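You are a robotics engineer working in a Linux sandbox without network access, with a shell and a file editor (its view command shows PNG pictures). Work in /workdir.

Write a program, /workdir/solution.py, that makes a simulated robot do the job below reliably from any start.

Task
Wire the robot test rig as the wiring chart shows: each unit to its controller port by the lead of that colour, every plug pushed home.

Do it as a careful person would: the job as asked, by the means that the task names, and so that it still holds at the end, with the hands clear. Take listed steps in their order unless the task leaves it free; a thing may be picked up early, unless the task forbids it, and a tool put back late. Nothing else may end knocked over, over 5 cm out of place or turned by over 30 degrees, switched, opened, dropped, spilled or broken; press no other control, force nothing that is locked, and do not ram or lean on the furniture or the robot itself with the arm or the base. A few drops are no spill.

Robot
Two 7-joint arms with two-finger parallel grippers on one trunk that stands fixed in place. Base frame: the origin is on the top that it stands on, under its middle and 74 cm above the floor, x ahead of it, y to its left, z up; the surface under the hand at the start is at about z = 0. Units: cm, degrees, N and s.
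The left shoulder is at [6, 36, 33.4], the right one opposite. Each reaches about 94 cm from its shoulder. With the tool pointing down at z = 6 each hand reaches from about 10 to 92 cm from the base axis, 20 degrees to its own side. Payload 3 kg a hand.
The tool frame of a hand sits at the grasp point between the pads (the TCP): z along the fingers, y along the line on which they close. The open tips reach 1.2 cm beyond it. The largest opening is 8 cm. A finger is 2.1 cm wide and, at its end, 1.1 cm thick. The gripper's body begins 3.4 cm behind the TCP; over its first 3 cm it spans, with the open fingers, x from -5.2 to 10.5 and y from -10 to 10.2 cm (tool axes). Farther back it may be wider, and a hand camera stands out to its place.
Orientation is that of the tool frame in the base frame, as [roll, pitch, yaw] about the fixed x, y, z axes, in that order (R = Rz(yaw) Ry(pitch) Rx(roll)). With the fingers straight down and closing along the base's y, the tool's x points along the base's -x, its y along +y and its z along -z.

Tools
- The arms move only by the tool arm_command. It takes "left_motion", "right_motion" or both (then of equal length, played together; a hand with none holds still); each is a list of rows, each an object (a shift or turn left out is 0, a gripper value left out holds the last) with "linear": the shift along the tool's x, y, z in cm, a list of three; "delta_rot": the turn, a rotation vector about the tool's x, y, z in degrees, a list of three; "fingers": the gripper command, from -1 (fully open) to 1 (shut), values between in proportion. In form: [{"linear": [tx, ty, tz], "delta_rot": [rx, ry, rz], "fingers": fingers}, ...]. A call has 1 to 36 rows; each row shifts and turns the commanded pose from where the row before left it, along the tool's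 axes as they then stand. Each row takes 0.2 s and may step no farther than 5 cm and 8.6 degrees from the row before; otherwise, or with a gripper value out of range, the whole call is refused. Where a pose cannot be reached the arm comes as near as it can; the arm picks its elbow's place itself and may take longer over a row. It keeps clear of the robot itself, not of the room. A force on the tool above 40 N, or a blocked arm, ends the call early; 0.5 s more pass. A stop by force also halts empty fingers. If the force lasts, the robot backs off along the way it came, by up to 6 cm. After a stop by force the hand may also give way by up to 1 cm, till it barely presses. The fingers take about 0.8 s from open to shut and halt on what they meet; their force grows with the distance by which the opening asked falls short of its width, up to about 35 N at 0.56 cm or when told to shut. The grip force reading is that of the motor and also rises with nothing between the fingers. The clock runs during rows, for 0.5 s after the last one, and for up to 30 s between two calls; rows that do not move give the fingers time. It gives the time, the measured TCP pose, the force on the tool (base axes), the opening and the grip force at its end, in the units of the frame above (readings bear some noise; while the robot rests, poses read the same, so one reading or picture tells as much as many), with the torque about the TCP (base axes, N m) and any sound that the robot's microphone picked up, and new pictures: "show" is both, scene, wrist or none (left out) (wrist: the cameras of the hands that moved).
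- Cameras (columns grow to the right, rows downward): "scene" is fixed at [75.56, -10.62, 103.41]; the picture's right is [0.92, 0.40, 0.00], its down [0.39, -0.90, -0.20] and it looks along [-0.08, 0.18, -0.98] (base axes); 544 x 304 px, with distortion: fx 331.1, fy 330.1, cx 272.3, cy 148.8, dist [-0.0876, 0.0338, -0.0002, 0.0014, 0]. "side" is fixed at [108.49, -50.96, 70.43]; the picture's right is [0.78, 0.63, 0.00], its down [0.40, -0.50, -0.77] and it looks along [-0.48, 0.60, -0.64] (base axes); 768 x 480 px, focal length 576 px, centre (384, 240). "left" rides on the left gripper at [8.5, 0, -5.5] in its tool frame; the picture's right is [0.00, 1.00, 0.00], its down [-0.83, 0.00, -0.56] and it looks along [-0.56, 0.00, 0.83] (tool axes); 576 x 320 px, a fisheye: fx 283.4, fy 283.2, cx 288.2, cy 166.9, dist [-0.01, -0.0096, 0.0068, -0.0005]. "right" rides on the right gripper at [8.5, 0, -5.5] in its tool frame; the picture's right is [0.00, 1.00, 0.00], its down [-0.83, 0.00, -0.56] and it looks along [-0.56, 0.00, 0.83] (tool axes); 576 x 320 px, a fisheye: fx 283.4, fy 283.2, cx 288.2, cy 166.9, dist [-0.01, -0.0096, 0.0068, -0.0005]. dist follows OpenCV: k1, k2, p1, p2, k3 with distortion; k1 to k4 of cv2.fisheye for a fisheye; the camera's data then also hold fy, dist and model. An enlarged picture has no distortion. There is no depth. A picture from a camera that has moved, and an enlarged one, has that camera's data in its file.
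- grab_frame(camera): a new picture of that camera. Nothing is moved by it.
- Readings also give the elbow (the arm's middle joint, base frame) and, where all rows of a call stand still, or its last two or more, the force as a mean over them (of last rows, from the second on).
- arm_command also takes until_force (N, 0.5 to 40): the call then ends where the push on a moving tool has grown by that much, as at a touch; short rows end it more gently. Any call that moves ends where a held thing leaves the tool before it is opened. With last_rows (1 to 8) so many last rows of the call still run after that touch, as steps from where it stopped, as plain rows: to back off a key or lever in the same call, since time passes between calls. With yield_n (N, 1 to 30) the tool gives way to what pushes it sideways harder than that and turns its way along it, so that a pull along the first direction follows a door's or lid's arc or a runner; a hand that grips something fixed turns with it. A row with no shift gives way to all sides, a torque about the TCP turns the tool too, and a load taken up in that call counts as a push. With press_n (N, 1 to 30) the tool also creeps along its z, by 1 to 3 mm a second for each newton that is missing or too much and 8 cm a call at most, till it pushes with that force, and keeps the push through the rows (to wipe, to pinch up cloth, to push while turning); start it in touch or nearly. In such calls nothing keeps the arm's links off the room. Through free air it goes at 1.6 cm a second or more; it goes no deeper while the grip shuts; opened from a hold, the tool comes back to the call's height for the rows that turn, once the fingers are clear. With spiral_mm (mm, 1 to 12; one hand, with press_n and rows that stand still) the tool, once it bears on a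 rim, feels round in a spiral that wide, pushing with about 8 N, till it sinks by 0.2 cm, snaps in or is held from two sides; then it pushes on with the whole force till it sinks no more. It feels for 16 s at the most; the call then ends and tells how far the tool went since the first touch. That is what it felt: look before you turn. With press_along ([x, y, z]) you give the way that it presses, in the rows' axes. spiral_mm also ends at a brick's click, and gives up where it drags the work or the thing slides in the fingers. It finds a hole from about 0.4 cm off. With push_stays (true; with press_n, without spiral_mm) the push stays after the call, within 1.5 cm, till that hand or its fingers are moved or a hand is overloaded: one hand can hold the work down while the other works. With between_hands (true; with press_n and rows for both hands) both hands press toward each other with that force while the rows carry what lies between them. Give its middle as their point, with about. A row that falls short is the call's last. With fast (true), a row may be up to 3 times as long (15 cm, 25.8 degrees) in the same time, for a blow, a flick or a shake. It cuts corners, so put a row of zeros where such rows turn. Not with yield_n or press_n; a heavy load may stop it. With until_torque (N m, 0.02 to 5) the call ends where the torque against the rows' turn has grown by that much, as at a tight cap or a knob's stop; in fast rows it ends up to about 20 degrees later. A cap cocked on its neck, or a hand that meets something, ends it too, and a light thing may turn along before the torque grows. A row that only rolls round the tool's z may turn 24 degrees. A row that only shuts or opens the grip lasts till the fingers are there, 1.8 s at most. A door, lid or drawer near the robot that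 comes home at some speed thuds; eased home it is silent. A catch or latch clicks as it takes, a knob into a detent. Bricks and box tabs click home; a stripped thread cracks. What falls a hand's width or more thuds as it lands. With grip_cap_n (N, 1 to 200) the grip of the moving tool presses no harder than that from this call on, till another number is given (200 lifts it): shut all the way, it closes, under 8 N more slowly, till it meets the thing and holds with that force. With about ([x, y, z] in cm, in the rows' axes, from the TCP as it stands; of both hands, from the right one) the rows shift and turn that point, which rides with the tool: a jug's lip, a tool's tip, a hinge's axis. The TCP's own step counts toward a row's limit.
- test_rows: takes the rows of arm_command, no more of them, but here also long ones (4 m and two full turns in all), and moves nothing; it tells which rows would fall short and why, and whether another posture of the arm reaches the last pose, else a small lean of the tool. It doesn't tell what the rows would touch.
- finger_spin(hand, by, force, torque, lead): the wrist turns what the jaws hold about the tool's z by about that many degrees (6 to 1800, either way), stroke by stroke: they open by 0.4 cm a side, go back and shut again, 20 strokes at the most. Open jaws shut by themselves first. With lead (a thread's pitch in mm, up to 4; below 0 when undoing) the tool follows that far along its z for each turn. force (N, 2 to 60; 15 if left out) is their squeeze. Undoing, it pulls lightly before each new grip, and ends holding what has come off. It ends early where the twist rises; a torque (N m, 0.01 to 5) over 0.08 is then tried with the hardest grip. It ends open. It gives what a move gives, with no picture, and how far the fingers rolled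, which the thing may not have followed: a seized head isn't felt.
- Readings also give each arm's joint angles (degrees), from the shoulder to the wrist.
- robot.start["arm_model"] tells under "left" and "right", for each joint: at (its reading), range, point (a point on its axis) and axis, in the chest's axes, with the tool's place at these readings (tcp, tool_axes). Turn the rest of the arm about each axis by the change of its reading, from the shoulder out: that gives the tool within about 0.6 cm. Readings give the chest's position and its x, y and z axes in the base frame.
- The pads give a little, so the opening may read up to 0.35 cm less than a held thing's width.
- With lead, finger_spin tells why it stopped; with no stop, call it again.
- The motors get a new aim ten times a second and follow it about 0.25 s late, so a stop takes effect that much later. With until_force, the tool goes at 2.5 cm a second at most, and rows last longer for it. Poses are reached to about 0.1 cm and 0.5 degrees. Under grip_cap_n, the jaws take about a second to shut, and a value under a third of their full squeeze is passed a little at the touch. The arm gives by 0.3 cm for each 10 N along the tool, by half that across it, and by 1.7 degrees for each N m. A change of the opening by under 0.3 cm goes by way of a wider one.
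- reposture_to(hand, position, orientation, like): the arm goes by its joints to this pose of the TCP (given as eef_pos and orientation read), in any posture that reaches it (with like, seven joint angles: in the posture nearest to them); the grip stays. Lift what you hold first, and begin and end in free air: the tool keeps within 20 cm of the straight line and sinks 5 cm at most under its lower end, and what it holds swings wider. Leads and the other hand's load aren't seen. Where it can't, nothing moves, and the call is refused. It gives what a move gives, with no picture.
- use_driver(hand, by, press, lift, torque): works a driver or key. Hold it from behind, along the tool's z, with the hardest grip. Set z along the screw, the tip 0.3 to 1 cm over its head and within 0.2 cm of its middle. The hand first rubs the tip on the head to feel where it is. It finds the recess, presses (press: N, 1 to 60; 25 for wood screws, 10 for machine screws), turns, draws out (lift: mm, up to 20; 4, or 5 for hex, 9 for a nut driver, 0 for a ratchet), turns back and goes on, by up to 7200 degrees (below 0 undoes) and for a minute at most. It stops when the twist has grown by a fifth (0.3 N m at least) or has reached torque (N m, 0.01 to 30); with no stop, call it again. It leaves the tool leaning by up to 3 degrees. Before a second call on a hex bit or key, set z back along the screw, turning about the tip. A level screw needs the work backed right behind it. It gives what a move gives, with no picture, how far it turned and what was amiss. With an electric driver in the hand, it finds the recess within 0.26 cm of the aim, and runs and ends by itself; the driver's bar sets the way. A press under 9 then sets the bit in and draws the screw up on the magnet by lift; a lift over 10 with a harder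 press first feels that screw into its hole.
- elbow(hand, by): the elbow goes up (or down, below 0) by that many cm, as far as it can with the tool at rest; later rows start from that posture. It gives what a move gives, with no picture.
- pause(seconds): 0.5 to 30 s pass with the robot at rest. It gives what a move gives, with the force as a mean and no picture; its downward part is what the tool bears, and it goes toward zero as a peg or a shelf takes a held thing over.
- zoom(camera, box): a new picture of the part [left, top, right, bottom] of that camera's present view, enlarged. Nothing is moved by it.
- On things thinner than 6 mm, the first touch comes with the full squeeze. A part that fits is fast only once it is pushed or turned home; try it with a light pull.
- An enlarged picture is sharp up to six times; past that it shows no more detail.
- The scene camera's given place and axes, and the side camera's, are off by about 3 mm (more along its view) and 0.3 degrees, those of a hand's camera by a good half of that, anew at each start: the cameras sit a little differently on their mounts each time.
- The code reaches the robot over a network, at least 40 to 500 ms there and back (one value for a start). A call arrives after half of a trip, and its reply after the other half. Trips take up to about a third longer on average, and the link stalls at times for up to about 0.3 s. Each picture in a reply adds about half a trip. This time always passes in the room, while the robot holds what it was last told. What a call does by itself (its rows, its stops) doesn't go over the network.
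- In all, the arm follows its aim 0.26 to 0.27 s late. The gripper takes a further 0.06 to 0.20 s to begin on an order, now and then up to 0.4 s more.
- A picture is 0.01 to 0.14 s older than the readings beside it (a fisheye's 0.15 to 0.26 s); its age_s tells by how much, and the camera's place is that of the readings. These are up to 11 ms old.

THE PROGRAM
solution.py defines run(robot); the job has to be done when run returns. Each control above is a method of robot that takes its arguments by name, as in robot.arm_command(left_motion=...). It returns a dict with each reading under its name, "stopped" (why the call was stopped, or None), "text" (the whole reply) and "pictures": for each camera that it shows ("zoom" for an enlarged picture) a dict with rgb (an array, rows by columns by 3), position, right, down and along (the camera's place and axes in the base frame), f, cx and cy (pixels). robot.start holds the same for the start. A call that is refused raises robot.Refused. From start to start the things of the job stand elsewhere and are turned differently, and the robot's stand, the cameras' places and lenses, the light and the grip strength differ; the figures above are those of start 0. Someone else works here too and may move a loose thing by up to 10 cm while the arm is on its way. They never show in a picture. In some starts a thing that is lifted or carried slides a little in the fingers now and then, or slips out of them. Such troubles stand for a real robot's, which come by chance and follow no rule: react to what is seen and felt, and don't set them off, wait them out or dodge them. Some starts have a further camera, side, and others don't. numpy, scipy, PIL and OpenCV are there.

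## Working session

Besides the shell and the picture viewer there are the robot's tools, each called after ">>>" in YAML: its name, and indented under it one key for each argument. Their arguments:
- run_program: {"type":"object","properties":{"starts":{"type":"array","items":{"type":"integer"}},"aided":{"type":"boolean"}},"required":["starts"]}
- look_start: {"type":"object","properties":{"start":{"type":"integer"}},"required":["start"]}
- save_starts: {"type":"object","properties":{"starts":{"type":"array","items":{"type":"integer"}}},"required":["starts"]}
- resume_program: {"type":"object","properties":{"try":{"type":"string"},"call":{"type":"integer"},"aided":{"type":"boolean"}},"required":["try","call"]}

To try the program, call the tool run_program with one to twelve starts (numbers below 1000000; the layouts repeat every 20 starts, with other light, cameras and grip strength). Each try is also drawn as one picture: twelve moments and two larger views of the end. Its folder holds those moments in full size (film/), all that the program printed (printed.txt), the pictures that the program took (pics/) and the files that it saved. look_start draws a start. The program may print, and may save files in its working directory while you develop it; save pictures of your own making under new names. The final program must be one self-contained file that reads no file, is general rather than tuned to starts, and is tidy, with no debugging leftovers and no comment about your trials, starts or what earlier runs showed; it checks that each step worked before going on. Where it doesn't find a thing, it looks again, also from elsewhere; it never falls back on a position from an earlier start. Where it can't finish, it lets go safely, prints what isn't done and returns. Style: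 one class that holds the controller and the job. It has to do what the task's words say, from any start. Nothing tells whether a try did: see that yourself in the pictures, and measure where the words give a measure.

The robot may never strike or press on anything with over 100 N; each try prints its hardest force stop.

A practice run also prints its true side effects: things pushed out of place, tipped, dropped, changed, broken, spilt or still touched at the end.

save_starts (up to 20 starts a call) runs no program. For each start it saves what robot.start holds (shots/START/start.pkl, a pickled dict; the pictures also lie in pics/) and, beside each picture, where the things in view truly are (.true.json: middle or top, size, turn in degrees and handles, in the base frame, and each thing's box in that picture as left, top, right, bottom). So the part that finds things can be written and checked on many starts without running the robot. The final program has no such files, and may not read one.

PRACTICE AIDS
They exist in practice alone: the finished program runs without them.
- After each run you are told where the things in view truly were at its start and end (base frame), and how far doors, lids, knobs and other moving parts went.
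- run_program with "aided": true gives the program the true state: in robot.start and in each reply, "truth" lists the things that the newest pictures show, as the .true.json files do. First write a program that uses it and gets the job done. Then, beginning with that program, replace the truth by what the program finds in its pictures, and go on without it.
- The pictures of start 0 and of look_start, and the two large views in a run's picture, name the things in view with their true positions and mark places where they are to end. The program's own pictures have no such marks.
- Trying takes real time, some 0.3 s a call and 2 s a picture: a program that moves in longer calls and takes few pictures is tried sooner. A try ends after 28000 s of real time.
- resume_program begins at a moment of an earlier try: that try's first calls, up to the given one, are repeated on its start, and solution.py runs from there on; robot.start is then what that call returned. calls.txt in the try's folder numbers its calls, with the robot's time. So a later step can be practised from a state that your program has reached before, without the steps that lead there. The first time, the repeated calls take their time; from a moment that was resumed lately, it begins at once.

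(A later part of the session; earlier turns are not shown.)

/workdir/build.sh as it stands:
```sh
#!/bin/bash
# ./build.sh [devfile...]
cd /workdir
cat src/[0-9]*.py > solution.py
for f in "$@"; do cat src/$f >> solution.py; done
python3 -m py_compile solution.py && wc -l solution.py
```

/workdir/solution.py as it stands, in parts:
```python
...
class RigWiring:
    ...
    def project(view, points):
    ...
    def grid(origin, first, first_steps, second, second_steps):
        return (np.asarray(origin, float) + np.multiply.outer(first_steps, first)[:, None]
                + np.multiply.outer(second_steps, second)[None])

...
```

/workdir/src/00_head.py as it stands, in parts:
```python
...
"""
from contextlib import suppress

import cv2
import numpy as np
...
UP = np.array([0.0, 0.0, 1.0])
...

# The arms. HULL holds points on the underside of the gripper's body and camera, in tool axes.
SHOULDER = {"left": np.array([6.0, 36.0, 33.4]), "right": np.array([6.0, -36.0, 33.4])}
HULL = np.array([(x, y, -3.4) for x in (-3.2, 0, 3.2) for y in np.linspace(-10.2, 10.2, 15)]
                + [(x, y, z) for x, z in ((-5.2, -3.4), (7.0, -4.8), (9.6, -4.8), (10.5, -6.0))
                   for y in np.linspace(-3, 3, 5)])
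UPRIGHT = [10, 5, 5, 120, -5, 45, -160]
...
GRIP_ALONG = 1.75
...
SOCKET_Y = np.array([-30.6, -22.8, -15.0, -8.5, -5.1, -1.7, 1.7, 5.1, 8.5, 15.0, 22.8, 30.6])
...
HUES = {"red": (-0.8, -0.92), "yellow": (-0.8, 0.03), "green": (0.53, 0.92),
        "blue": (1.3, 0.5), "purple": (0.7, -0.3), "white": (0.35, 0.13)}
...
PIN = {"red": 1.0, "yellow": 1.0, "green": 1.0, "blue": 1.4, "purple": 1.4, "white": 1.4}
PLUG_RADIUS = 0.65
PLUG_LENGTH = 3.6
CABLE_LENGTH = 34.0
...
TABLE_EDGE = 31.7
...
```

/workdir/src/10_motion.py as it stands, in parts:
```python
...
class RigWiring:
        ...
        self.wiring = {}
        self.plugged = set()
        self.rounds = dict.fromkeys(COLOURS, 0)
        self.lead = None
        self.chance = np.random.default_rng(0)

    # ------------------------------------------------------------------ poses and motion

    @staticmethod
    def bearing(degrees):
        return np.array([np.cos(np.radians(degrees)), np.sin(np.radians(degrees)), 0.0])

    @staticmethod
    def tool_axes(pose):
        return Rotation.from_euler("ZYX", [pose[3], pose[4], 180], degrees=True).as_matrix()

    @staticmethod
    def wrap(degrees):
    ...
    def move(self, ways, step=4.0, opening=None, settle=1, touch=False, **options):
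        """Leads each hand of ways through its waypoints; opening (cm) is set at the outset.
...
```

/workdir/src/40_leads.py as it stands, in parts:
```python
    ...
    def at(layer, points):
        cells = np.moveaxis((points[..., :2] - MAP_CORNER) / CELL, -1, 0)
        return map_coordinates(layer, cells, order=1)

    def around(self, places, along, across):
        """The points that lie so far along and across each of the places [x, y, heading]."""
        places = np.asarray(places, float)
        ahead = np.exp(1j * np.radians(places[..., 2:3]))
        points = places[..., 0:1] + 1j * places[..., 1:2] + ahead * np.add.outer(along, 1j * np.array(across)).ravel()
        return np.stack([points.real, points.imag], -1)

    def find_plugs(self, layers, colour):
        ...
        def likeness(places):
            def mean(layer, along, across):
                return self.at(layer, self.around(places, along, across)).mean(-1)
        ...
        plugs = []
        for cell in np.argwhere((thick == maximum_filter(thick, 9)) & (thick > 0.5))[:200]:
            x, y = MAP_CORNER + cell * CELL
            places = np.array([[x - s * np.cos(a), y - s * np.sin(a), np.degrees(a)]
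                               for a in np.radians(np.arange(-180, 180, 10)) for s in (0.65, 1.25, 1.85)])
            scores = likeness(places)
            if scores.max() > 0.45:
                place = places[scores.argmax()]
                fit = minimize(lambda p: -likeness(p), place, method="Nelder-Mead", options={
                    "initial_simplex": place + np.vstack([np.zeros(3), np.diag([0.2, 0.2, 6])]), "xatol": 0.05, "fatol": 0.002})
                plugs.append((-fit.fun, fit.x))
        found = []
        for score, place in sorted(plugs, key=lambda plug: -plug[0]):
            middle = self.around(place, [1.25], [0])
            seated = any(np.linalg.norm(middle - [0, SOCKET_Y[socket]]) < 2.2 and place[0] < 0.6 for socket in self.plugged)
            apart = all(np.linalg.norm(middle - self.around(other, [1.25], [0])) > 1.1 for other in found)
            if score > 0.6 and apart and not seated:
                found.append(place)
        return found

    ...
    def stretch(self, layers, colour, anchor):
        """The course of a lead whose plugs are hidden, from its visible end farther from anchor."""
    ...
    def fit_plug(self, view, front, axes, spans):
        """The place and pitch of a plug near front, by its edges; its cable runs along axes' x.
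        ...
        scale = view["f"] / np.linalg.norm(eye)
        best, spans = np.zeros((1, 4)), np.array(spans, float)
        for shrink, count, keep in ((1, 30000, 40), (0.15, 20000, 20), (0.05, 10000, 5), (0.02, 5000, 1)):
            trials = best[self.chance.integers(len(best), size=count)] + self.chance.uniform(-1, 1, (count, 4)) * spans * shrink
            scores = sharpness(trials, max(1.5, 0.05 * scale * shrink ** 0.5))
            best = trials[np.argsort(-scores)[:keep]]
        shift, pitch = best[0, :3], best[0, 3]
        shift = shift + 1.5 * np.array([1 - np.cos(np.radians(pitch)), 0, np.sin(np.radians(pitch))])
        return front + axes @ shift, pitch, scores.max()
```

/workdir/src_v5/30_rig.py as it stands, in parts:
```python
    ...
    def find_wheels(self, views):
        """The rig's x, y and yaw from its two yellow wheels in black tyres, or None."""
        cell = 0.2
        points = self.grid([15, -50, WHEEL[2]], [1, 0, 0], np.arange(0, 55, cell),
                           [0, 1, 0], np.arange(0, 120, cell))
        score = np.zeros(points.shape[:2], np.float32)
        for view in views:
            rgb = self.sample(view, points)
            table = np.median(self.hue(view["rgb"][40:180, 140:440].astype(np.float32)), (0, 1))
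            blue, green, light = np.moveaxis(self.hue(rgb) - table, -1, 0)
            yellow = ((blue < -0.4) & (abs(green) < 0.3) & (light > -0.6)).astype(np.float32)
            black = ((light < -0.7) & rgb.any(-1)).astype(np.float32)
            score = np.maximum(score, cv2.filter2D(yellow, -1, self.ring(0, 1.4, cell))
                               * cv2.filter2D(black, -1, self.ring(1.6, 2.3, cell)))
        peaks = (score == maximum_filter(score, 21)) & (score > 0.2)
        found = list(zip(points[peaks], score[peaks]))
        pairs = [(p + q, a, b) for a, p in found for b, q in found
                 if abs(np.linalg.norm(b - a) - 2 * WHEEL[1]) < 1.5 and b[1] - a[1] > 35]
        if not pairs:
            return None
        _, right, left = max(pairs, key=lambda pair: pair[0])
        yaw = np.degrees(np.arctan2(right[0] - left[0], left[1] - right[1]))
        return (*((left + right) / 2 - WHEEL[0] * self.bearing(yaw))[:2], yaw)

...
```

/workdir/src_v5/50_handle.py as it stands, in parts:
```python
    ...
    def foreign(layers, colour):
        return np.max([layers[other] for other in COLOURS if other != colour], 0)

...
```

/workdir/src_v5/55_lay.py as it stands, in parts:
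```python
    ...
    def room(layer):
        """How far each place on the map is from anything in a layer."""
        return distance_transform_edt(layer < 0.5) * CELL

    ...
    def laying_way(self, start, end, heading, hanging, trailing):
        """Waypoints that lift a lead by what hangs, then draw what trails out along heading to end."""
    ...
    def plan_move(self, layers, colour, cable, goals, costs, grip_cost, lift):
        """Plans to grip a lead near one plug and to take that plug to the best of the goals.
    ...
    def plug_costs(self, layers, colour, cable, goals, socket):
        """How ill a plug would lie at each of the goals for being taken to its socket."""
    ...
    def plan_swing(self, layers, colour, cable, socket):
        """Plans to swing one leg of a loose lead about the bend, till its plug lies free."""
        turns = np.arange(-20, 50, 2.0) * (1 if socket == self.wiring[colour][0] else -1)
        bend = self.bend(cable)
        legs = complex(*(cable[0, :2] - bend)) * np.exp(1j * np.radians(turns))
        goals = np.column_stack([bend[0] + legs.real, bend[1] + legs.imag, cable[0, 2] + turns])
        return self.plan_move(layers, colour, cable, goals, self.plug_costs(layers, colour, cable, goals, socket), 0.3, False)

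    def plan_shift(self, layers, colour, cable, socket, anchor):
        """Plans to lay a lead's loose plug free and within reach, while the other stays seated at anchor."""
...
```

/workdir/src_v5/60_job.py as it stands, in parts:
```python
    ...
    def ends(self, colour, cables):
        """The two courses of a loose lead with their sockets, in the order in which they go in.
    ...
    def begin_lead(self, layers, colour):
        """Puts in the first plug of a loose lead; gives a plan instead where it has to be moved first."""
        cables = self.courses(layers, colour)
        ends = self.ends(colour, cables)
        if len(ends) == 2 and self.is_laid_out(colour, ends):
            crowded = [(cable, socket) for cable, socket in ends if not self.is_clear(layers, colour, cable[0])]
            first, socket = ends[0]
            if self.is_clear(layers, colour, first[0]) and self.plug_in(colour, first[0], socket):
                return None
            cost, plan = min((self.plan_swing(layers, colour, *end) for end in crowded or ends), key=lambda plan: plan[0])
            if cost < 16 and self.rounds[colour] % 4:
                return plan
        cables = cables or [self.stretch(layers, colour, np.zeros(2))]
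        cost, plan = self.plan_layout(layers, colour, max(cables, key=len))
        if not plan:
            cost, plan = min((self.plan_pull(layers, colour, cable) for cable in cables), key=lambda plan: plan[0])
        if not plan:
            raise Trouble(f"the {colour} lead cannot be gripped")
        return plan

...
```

```bash
cd /workdir; for s in 150 147 149; do echo == $s; grep -E "like|TROUBLE|REFUSED" runs/019_start$s/log.txt | cut -c1-330; grep -i -A1 -B1 reposture runs/019_start$s/calls.txt | cut -c1-200; done; python3 - <<'E'
import re, numpy as np
for s in (150,147,149):
    for h in 'lr':
        Q=[];E=[]
        for l in open(f'runs/019_start{s}/log.txt'):
            m=re.search(rf' {h}(\d+) (\[.*?\]).*?q(\[.*?\]) el(\[.*?\])',l)
            if m:
                Q.append([int(x) for x in m.group(3)[1:-1].split()]);E.append([int(x) for x in m.group(4)[1:-1].split()])
        Q=np.array(Q);E=np.array(E)
        print(s,h,'first',Q[0],'min',Q.min(0),'max',Q.max(0),'el min',E.min(0),'max',E.max(0))
E
```

```text
== 150
#23 t=45 l0 [ 18.97  20.    30.01  -0.2  -12.  ] err[-0.03 -0.   -0.  ] F[0.3, 0.2, -0.3] w7.99 q[  12   -5  -13  132   -1   40 -181] el[12 37 66] {'hand': 'left', 'position': [60.0, 37.03, 30.05], 'orientation': [180.0, -11.9, 0.0], 'like': [10, 5, 5, 120, -5, 45, -160]} 
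22 41.8 s arm_command
23 44.8 s reposture_to
24 45.0 s zoom
== 147
#78 t=203 l0 [ 19.07  19.92  30.13  -0.14 -12.1 ] err[ 0.07 -0.07  0.1 ] F[1.5, 0.0, 0.7] w7.99 q[  16   -9    0  138   -6   40 -159] el[ 9 35 66] {'hand': 'left', 'position': [55.04, 21.91, 30.11], 'orientation': [180.0, -12.0, 0.2], 'like': [10, 5, 5, 120, -5, 45, -160]} 
#134 t=381 l0 [ 18.94  20.08  29.93   0.56 -11.9 ] err[-0.05  0.05 -0.05] F[0.2, -0.8, 0.6] w8.01 q[  16   -9    0  138   -5   40 -159] el[ 9 35 66] {'hand': 'left', 'position': [54.99, 22.07, 29.92], 'orientation': [180.0, -11.9, 0.4], 'like': [10, 5, 5, 120, -5, 45, -160]} 
77 199.2 s arm_command
78 203.3 s reposture_to
79 203.4 s zoom
--
133 376.8 s arm_command
134 380.7 s reposture_to
135 380.9 s zoom
== 149
#133 t=410 l0 [ 19.07  19.89  30.04  -0.36 -11.8 ] err[ 0.06 -0.08  0.04] F[0.5, -0.9, -0.7] w7.96 q[ -10    4    9  122   -1   42 -181] el[16 36 64] {'hand': 'left', 'position': [65.07, 36.95, 30.0], 'orientation': [-180.0, -11.9, -0.1], 'like': [10, 5, 5, 120, -5, 45, -160]} 
132 406.6 s arm_command
133 409.9 s reposture_to
134 410.2 s zoom
150 l first [ 108  -37  -89  119  -44   64 -142] min [-103  -45 -102   59  -66   13 -207] max [118  76 104 151  25  83  57] el min [ 1 13 36] max [36 58 66]
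150 r first [  12    9   11  114   -4   53 -156] min [ -13  -22  -35   85  -28   15 -209] max [ 40  58  50 146  18  59 -36] el min [  1 -41  45] max [ 35 -20  66]
147 l first [   6    2    2  122   -1   51 -171] min [ -86  -17  -10   66  -52   10 -200] max [ 42  65 108 162  15  76  22] el min [ 5 16 40] max [35 53 66]
147 r first [   7    9   16  114   -6   53 -155] min [  -5  -32  -38  114  -19   24 -205] max [  26    9   21  157    6   53 -126] el min [ -6 -42  63] max [ 18 -30  66]
149 l first [   6    2    2  122   -1   51 -171] min [ -80   -6  -11   72  -53   17 -201] max [ 28  60  90 147  12  80  -2] el min [11 23 42] max [37 55 66]
149 r first [   7    9   16  114   -5   54 -155] min [  -5  -12  -25  100  -16   35 -209] max [  24   30   22  139    0   54 -110] el min [  6 -40  57] max [ 26 -25  66]
```

```bash
cd /workdir; ./build.sh; awk 'length>120{print FILENAME": "FNR": "length": "$0}' src/[0-9]*.py; python3 -m pyflakes solution.py; python3 - <<'E'
import re,ast
s=open('solution.py').read()
t=ast.parse(s)
names=[n.targets[0].id for n in t.body if isinstance(n,ast.Assign)]
for n in names:
    if len(re.findall(r'\b'+n+r'\b',s))<2: print('unused const',n)
for c in t.body:
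    if isinstance(c,ast.ClassDef):
        for f in c.body:
            if isinstance(f,ast.FunctionDef):
                if len(re.findall(r'\b'+f.name+r'\b',s))<2: print('unused',f.name)
                args=[a.arg for a in f.args.args]
                used={n.id for n in ast.walk(f) if isinstance(n,ast.Name) and isinstance(n.ctx,ast.Load)}
                st={n.id for n in ast.walk(f) if isinstance(n,ast.Name) and isinstance(n.ctx,ast.Store)}
                for a in set(args)|st:
                    if a not in used and a!='_': print(f.name,'unused name',a)
E
```

```text
1208 solution.py
src/10_motion.py: 116: 121:             self.aim[hand] = (position + 0.25 * (there - position), Rotation.from_rotvec(0.25 * turn).as_matrix() @ axes)
src/40_leads.py: 16: 123:         shares["white"] = np.clip(tint[..., 0] / HUES["white"][0] * 2 - 0.5, 0, 1) * (plain < 0.15) * (tint[..., 2] > -0.7)
src/40_leads.py: 68: 131:             return (1.5 * mean(shown, body, [-0.52, -0.4, 0, 0.4, 0.52]) + 0.3 * mean(shown, np.arange(2.7, 4.2, 0.2), [-0.1, 0.1])
src/40_leads.py: 83: 128:                     "initial_simplex": place + np.vstack([np.zeros(3), np.diag([0.2, 0.2, 6])]), "xatol": 0.05, "fatol": 0.002})
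src/40_leads.py: 88: 124:             seated = any(np.linalg.norm(middle - [0, SOCKET_Y[socket]]) < 2.2 and place[0] < 0.6 for socket in self.plugged)
src/40_leads.py: 158: 124:         normals = self.project(view, front + (model + 0.01 * outward) @ axes.T) - self.project(view, front + model @ axes.T)
src/40_leads.py: 165: 122:             inner, outer = (cv2.remap(image, (pixels + side * width * normals).astype(np.float32), None, cv2.INTER_LINEAR)
src/40_leads.py: 172: 128:             trials = best[self.chance.integers(len(best), size=count)] + self.chance.uniform(-1, 1, (count, 4)) * spans * shrink
src/50_handle.py: 87: 127:         if self.move({hand: [pose + back * [1.2, 1.2, 0.6, 0, 0], pose + 3 * back, top]}, step=1.5, touch=True, until_force=5):
src/50_handle.py: 151: 125:         front, pitch, sharpness = self.fit_plug(view, position + level @ [-GRIP_ALONG, 0, -0.95], level, (1.0, 0.2, 0.8, 15))
src/50_handle.py: 224: 121:             body = self.grid(front + 0.6 * UP, [1, 0, 0], np.arange(0.5, 2.4, 0.1), [0, 1, 0], np.arange(-0.3, 0.4, 0.1))
src/55_lay.py: 34: 130:         costs = costs + 40 * crowd + 20 * np.maximum(places[:, 0] - TABLE_EDGE + 0.5, 0) + self.chance.uniform(0, 0.5, len(costs))
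src/55_lay.py: 138: 122:                 way = self.laying_way(start, ends[total.argmin()], goals[total.argmin(), 2], hanging, max(hanging - 2, 0))
src/55_lay.py: 147: 133:         costs = (0.2 * travel + 3 * np.maximum(5 - travel, 0) + 2 * np.maximum(bends[:, 0] - 22, 0) + np.maximum(17 - bends[:, 0], 0)
src/55_lay.py: 149: 133:                  + 10 * np.maximum(3 - goals[:, 0], 0) + 10 * np.maximum(goals[:, 0] - 27, 0) + np.maximum(abs(bends[:, 1]) - 36, 0))
src/55_lay.py: 168: 126:         return self.plan_move(layers, colour, cable, goals, self.plug_costs(layers, colour, cable, goals, socket), 0.3, False)
src/55_lay.py: 172: 128:         goals = np.stack(np.meshgrid(np.arange(6, 26.1, 1.0), np.arange(-40, 40.1, 1.0), [-20.0, 0.0, 20.0]), -1).reshape(-1, 3)
src/55_lay.py: 180: 139:         cost, plan = self.plan_move(layers, colour, cable, goals, costs + self.plug_costs(layers, colour, cable, goals, socket), 1.2, True)
src/60_job.py: 56: 122:             cost, plan = min((self.plan_swing(layers, colour, *end) for end in crowded or ends), key=lambda plan: plan[0])
src/60_job.py: 73: 131:         cost, plan = self.plan_shift(layers, colour, cables[0] if cables else self.stretch(layers, colour, anchor), socket, anchor)
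unused const PLUG_RADIUS
unused __init__
around unused name self
finish_lead unused name cost
python3.13: No module named pyflakes
```

```bash
cd /workdir; cp -r src src_v6a; python3 - <<'E'
def rep(p,*pairs):
    s=open('src/'+p).read()
    for a,b in pairs:
        assert s.count(a)==1,(p,a,s.count(a))
        s=s.replace(a,b)
    open('src/'+p,'w').write(s)
rep('00_head.py',('PLUG_RADIUS = 0.65\n',''),
 ('''# The arms. HULL holds points on the underside of the gripper's body and camera, in tool axes.
''','''# The arms. HULL holds points on the underside of the gripper's body and camera, in tool axes;
# UPRIGHT holds the joint angles of a posture with the elbow high.
'''))
rep('10_motion.py',('''            self.aim[hand] = (position + 0.25 * (there - position), Rotation.from_rotvec(0.25 * turn).as_matrix() @ axes)
''','''            self.aim[hand] = (position + (there - position) / 4, Rotation.from_rotvec(turn / 4).as_matrix() @ axes)
'''))
rep('40_leads.py',
('''        shares["white"] = np.clip(tint[..., 0] / HUES["white"][0] * 2 - 0.5, 0, 1) * (plain < 0.15) * (tint[..., 2] > -0.7)
''','''        pale = (plain < 0.15) & (tint[..., 2] > -0.7)
        shares["white"] = np.clip(tint[..., 0] / HUES["white"][0] * 2 - 0.5, 0, 1) * pale
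'''),
('''            return (1.5 * mean(shown, body, [-0.52, -0.4, 0, 0.4, 0.52]) + 0.3 * mean(shown, np.arange(2.7, 4.2, 0.2), [-0.1, 0.1])
                    - 0.35 * mean(own, body, [-0.8, 0.8]) - 0.35 * mean(own, [-0.2, -0.4], [-0.5, -0.2, 0.2, 0.5])
                    - 0.3 * mean(own, [3.1, 3.4, 3.7], [-0.6, 0.6]) - 0.5 * np.maximum(1 - 8 * tail, 0)) / 1.8
''','''            inside = (1.5 * mean(shown, body, [-0.52, -0.4, 0, 0.4, 0.52])
                      + 0.3 * mean(shown, np.arange(2.7, 4.2, 0.2), [-0.1, 0.1]))
            outside = (0.35 * mean(own, body, [-0.8, 0.8]) + 0.35 * mean(own, [-0.2, -0.4], [-0.5, -0.2, 0.2, 0.5])
                       + 0.3 * mean(own, [3.1, 3.4, 3.7], [-0.6, 0.6]))
            return (inside - outside - 0.5 * np.maximum(1 - 8 * tail, 0)) / 1.8
'''),
('''                fit = minimize(lambda p: -likeness(p), place, method="Nelder-Mead", options={
                    "initial_simplex": place + np.vstack([np.zeros(3), np.diag([0.2, 0.2, 6])]), "xatol": 0.05, "fatol": 0.002})
''','''                simplex = place + np.vstack([np.zeros(3), np.diag([0.2, 0.2, 6])])
                fit = minimize(lambda p: -likeness(p), place, method="Nelder-Mead",
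                               options={"initial_simplex": simplex, "xatol": 0.05, "fatol": 0.002})
'''),
('''            seated = any(np.linalg.norm(middle - [0, SOCKET_Y[socket]]) < 2.2 and place[0] < 0.6 for socket in self.plugged)
''','''            seated = place[0] < 0.6 and any(np.linalg.norm(middle - [0, SOCKET_Y[socket]]) < 2.2
                                            for socket in self.plugged)
'''),
('''        normals = self.project(view, front + (model + 0.01 * outward) @ axes.T) - self.project(view, front + model @ axes.T)
''','''        normals = (self.project(view, front + (model + 0.01 * outward) @ axes.T)
                   - self.project(view, front + model @ axes.T))
'''),
('''            inner, outer = (cv2.remap(image, (pixels + side * width * normals).astype(np.float32), None, cv2.INTER_LINEAR)
                            for side in (-1, 1))
''','''            inner, outer = (cv2.remap(image, (pixels + side * normals).astype(np.float32), None, cv2.INTER_LINEAR)
                            for side in (-width, width))
'''),
('''            trials = best[self.chance.integers(len(best), size=count)] + self.chance.uniform(-1, 1, (count, 4)) * spans * shrink
''','''            seeds = best[self.chance.integers(len(best), size=count)]
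            trials = seeds + self.chance.uniform(-1, 1, (count, 4)) * spans * shrink
'''),
('''        return front + axes @ shift, pitch, scores.max()

''','''        return front + axes @ shift, pitch, scores.max()
'''))
rep('50_handle.py',
('''        if self.move({hand: [pose + back * [1.2, 1.2, 0.6, 0, 0], pose + 3 * back, top]}, step=1.5, touch=True, until_force=5):
''','''        way = [pose + back * [1.2, 1.2, 0.6, 0, 0], pose + 3 * back, top]
        if self.move({hand: way}, step=1.5, touch=True, until_force=5):
'''),
('''        front, pitch, sharpness = self.fit_plug(view, position + level @ [-GRIP_ALONG, 0, -0.95], level, (1.0, 0.2, 0.8, 15))
''','''        expected = position + level @ [-GRIP_ALONG, 0, -0.95]
        front, pitch, sharpness = self.fit_plug(view, expected, level, (1.0, 0.2, 0.8, 15))
'''),
('''            body = self.grid(front + 0.6 * UP, [1, 0, 0], np.arange(0.5, 2.4, 0.1), [0, 1, 0], np.arange(-0.3, 0.4, 0.1))
''','''            body = self.grid(front + 0.6 * UP, [1, 0, 0], np.arange(0.5, 2.4, 0.1),
                             [0, 1, 0], np.arange(-0.3, 0.4, 0.1))
'''))
rep('55_lay.py',
('''        costs = costs + 40 * crowd + 20 * np.maximum(places[:, 0] - TABLE_EDGE + 0.5, 0) + self.chance.uniform(0, 0.5, len(costs))
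''','''        overhang = np.maximum(places[:, 0] - TABLE_EDGE + 0.5, 0)
        costs = costs + 40 * crowd + 20 * overhang + self.chance.uniform(0, 0.5, len(costs))
'''),
('''                way = self.laying_way(start, ends[total.argmin()], goals[total.argmin(), 2], hanging, max(hanging - 2, 0))
''','''                end, goal = ends[total.argmin()], goals[total.argmin()]
                way = self.laying_way(start, end, goal[2], hanging, max(hanging - 2, 0))
'''),
('''        costs = (0.2 * travel + 3 * np.maximum(5 - travel, 0) + 2 * np.maximum(bends[:, 0] - 22, 0) + np.maximum(17 - bends[:, 0], 0)
                 + 2 * np.maximum(3 - self.at(self.room(self.foreign(layers, colour)), bends), 0)
                 + 10 * np.maximum(3 - goals[:, 0], 0) + 10 * np.maximum(goals[:, 0] - 27, 0) + np.maximum(abs(bends[:, 1]) - 36, 0))
''','''        costs = (0.2 * travel + 3 * np.maximum(5 - travel, 0) + np.maximum(abs(bends[:, 1]) - 36, 0)
                 + 2 * np.maximum(bends[:, 0] - 22, 0) + np.maximum(17 - bends[:, 0], 0)
                 + 2 * np.maximum(3 - self.at(self.room(self.foreign(layers, colour)), bends), 0)
                 + 10 * np.maximum(3 - goals[:, 0], 0) + 10 * np.maximum(goals[:, 0] - 27, 0))
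'''),
('''        return self.plan_move(layers, colour, cable, goals, self.plug_costs(layers, colour, cable, goals, socket), 0.3, False)
''','''        costs = self.plug_costs(layers, colour, cable, goals, socket)
        return self.plan_move(layers, colour, cable, goals, costs, 0.3, False)
'''),
('''        goals = np.stack(np.meshgrid(np.arange(6, 26.1, 1.0), np.arange(-40, 40.1, 1.0), [-20.0, 0.0, 20.0]), -1).reshape(-1, 3)
''','''        goals = np.stack(np.meshgrid(np.arange(6.0, 27), np.arange(-40.0, 41), [-20.0, 0.0, 20.0]), -1).reshape(-1, 3)
'''),
('''        cost, plan = self.plan_move(layers, colour, cable, goals, costs + self.plug_costs(layers, colour, cable, goals, socket), 1.2, True)
''','''        costs += self.plug_costs(layers, colour, cable, goals, socket)
        cost, plan = self.plan_move(layers, colour, cable, goals, costs, 1.2, True)
'''))
rep('60_job.py',
('''            cost, plan = min((self.plan_swing(layers, colour, *end) for end in crowded or ends), key=lambda plan: plan[0])
''','''            cost, plan = min((self.plan_swing(layers, colour, *end) for end in crowded or ends), key=itemgetter(0))
'''),
('''for cable in cables), key=lambda plan: plan[0])''','''for cable in cables), key=itemgetter(0))'''),
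('''        cost, plan = self.plan_shift(layers, colour, cables[0] if cables else self.stretch(layers, colour, anchor), socket, anchor)
''','''        cable = cables[0] if cables else self.stretch(layers, colour, anchor)
        _, plan = self.plan_shift(layers, colour, cable, socket, anchor)
'''))
rep('00_head.py',('from contextlib import suppress\n','from contextlib import suppress\nfrom operator import itemgetter\n'))
rep('30_rig.py',('max(pairs, key=lambda pair: pair[0])','max(pairs, key=itemgetter(0))'))
rep('40_leads.py',('sorted(plugs, key=lambda plug: -plug[0])','sorted(plugs, key=itemgetter(0), reverse=True)'),
 ('    def around(self, places, along, across):','    @staticmethod\n    def around(places, along, across):'))
E
./build.sh; awk 'length>120{print FILENAME": "FNR": "length": "$0}' solution.py; grep -n -B2 -A2 '# -----' solution.py | cut -c1-100 | head -60; cp -r src src_v6
```

```text
1225 solution.py
90-        self.chance = np.random.default_rng(0)
91-
92:    # ------------------------------------------------------------------ poses and motion
93-
94-    @staticmethod
--
233-        return clear & (stretch < 69) & (twist > -27) & (twist < 280)
234-
235:    # ------------------------------------------------------------------ pictures
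236-
237-    def view(self, hand, picture):
--
286-                         np.log(rgb.max(-1) + 8.0)], -1).astype(np.float32)
287-
288:    # ------------------------------------------------------------------ the rig and its chart
289-
290-    def set_frame(self, x, y, yaw):
--
436-            self.move({other: self.rest(other)}, opening=8)
437-
438:    # ------------------------------------------------------------------ the leads on the table
439-
440-    @staticmethod
--
622-        return front + axes @ shift, pitch, scores.max()
623-
624:    # ------------------------------------------------------------------ gripping and letting go
625-
626-    @staticmethod
--
733-                    self.let_go(hand)
734-
735:    # ------------------------------------------------------------------ plugging in
736-
737-    @staticmethod
--
874-        return False
875-
876:    # ------------------------------------------------------------------ laying a lead out
877-    # A plan is its cost, about the centimetres by which it falls short of the ideal, and the
878-    # arguments for lay. Without a plan the cost is infinite.
--
1070-        way[:, :2] = anchor[:2] + offsets * np.minimum(allowed / np.linalg.norm(offsets, axis=1
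1071-
1072:    # ------------------------------------------------------------------ the job
1073-
1074-    def open_sockets(self, colour):
```

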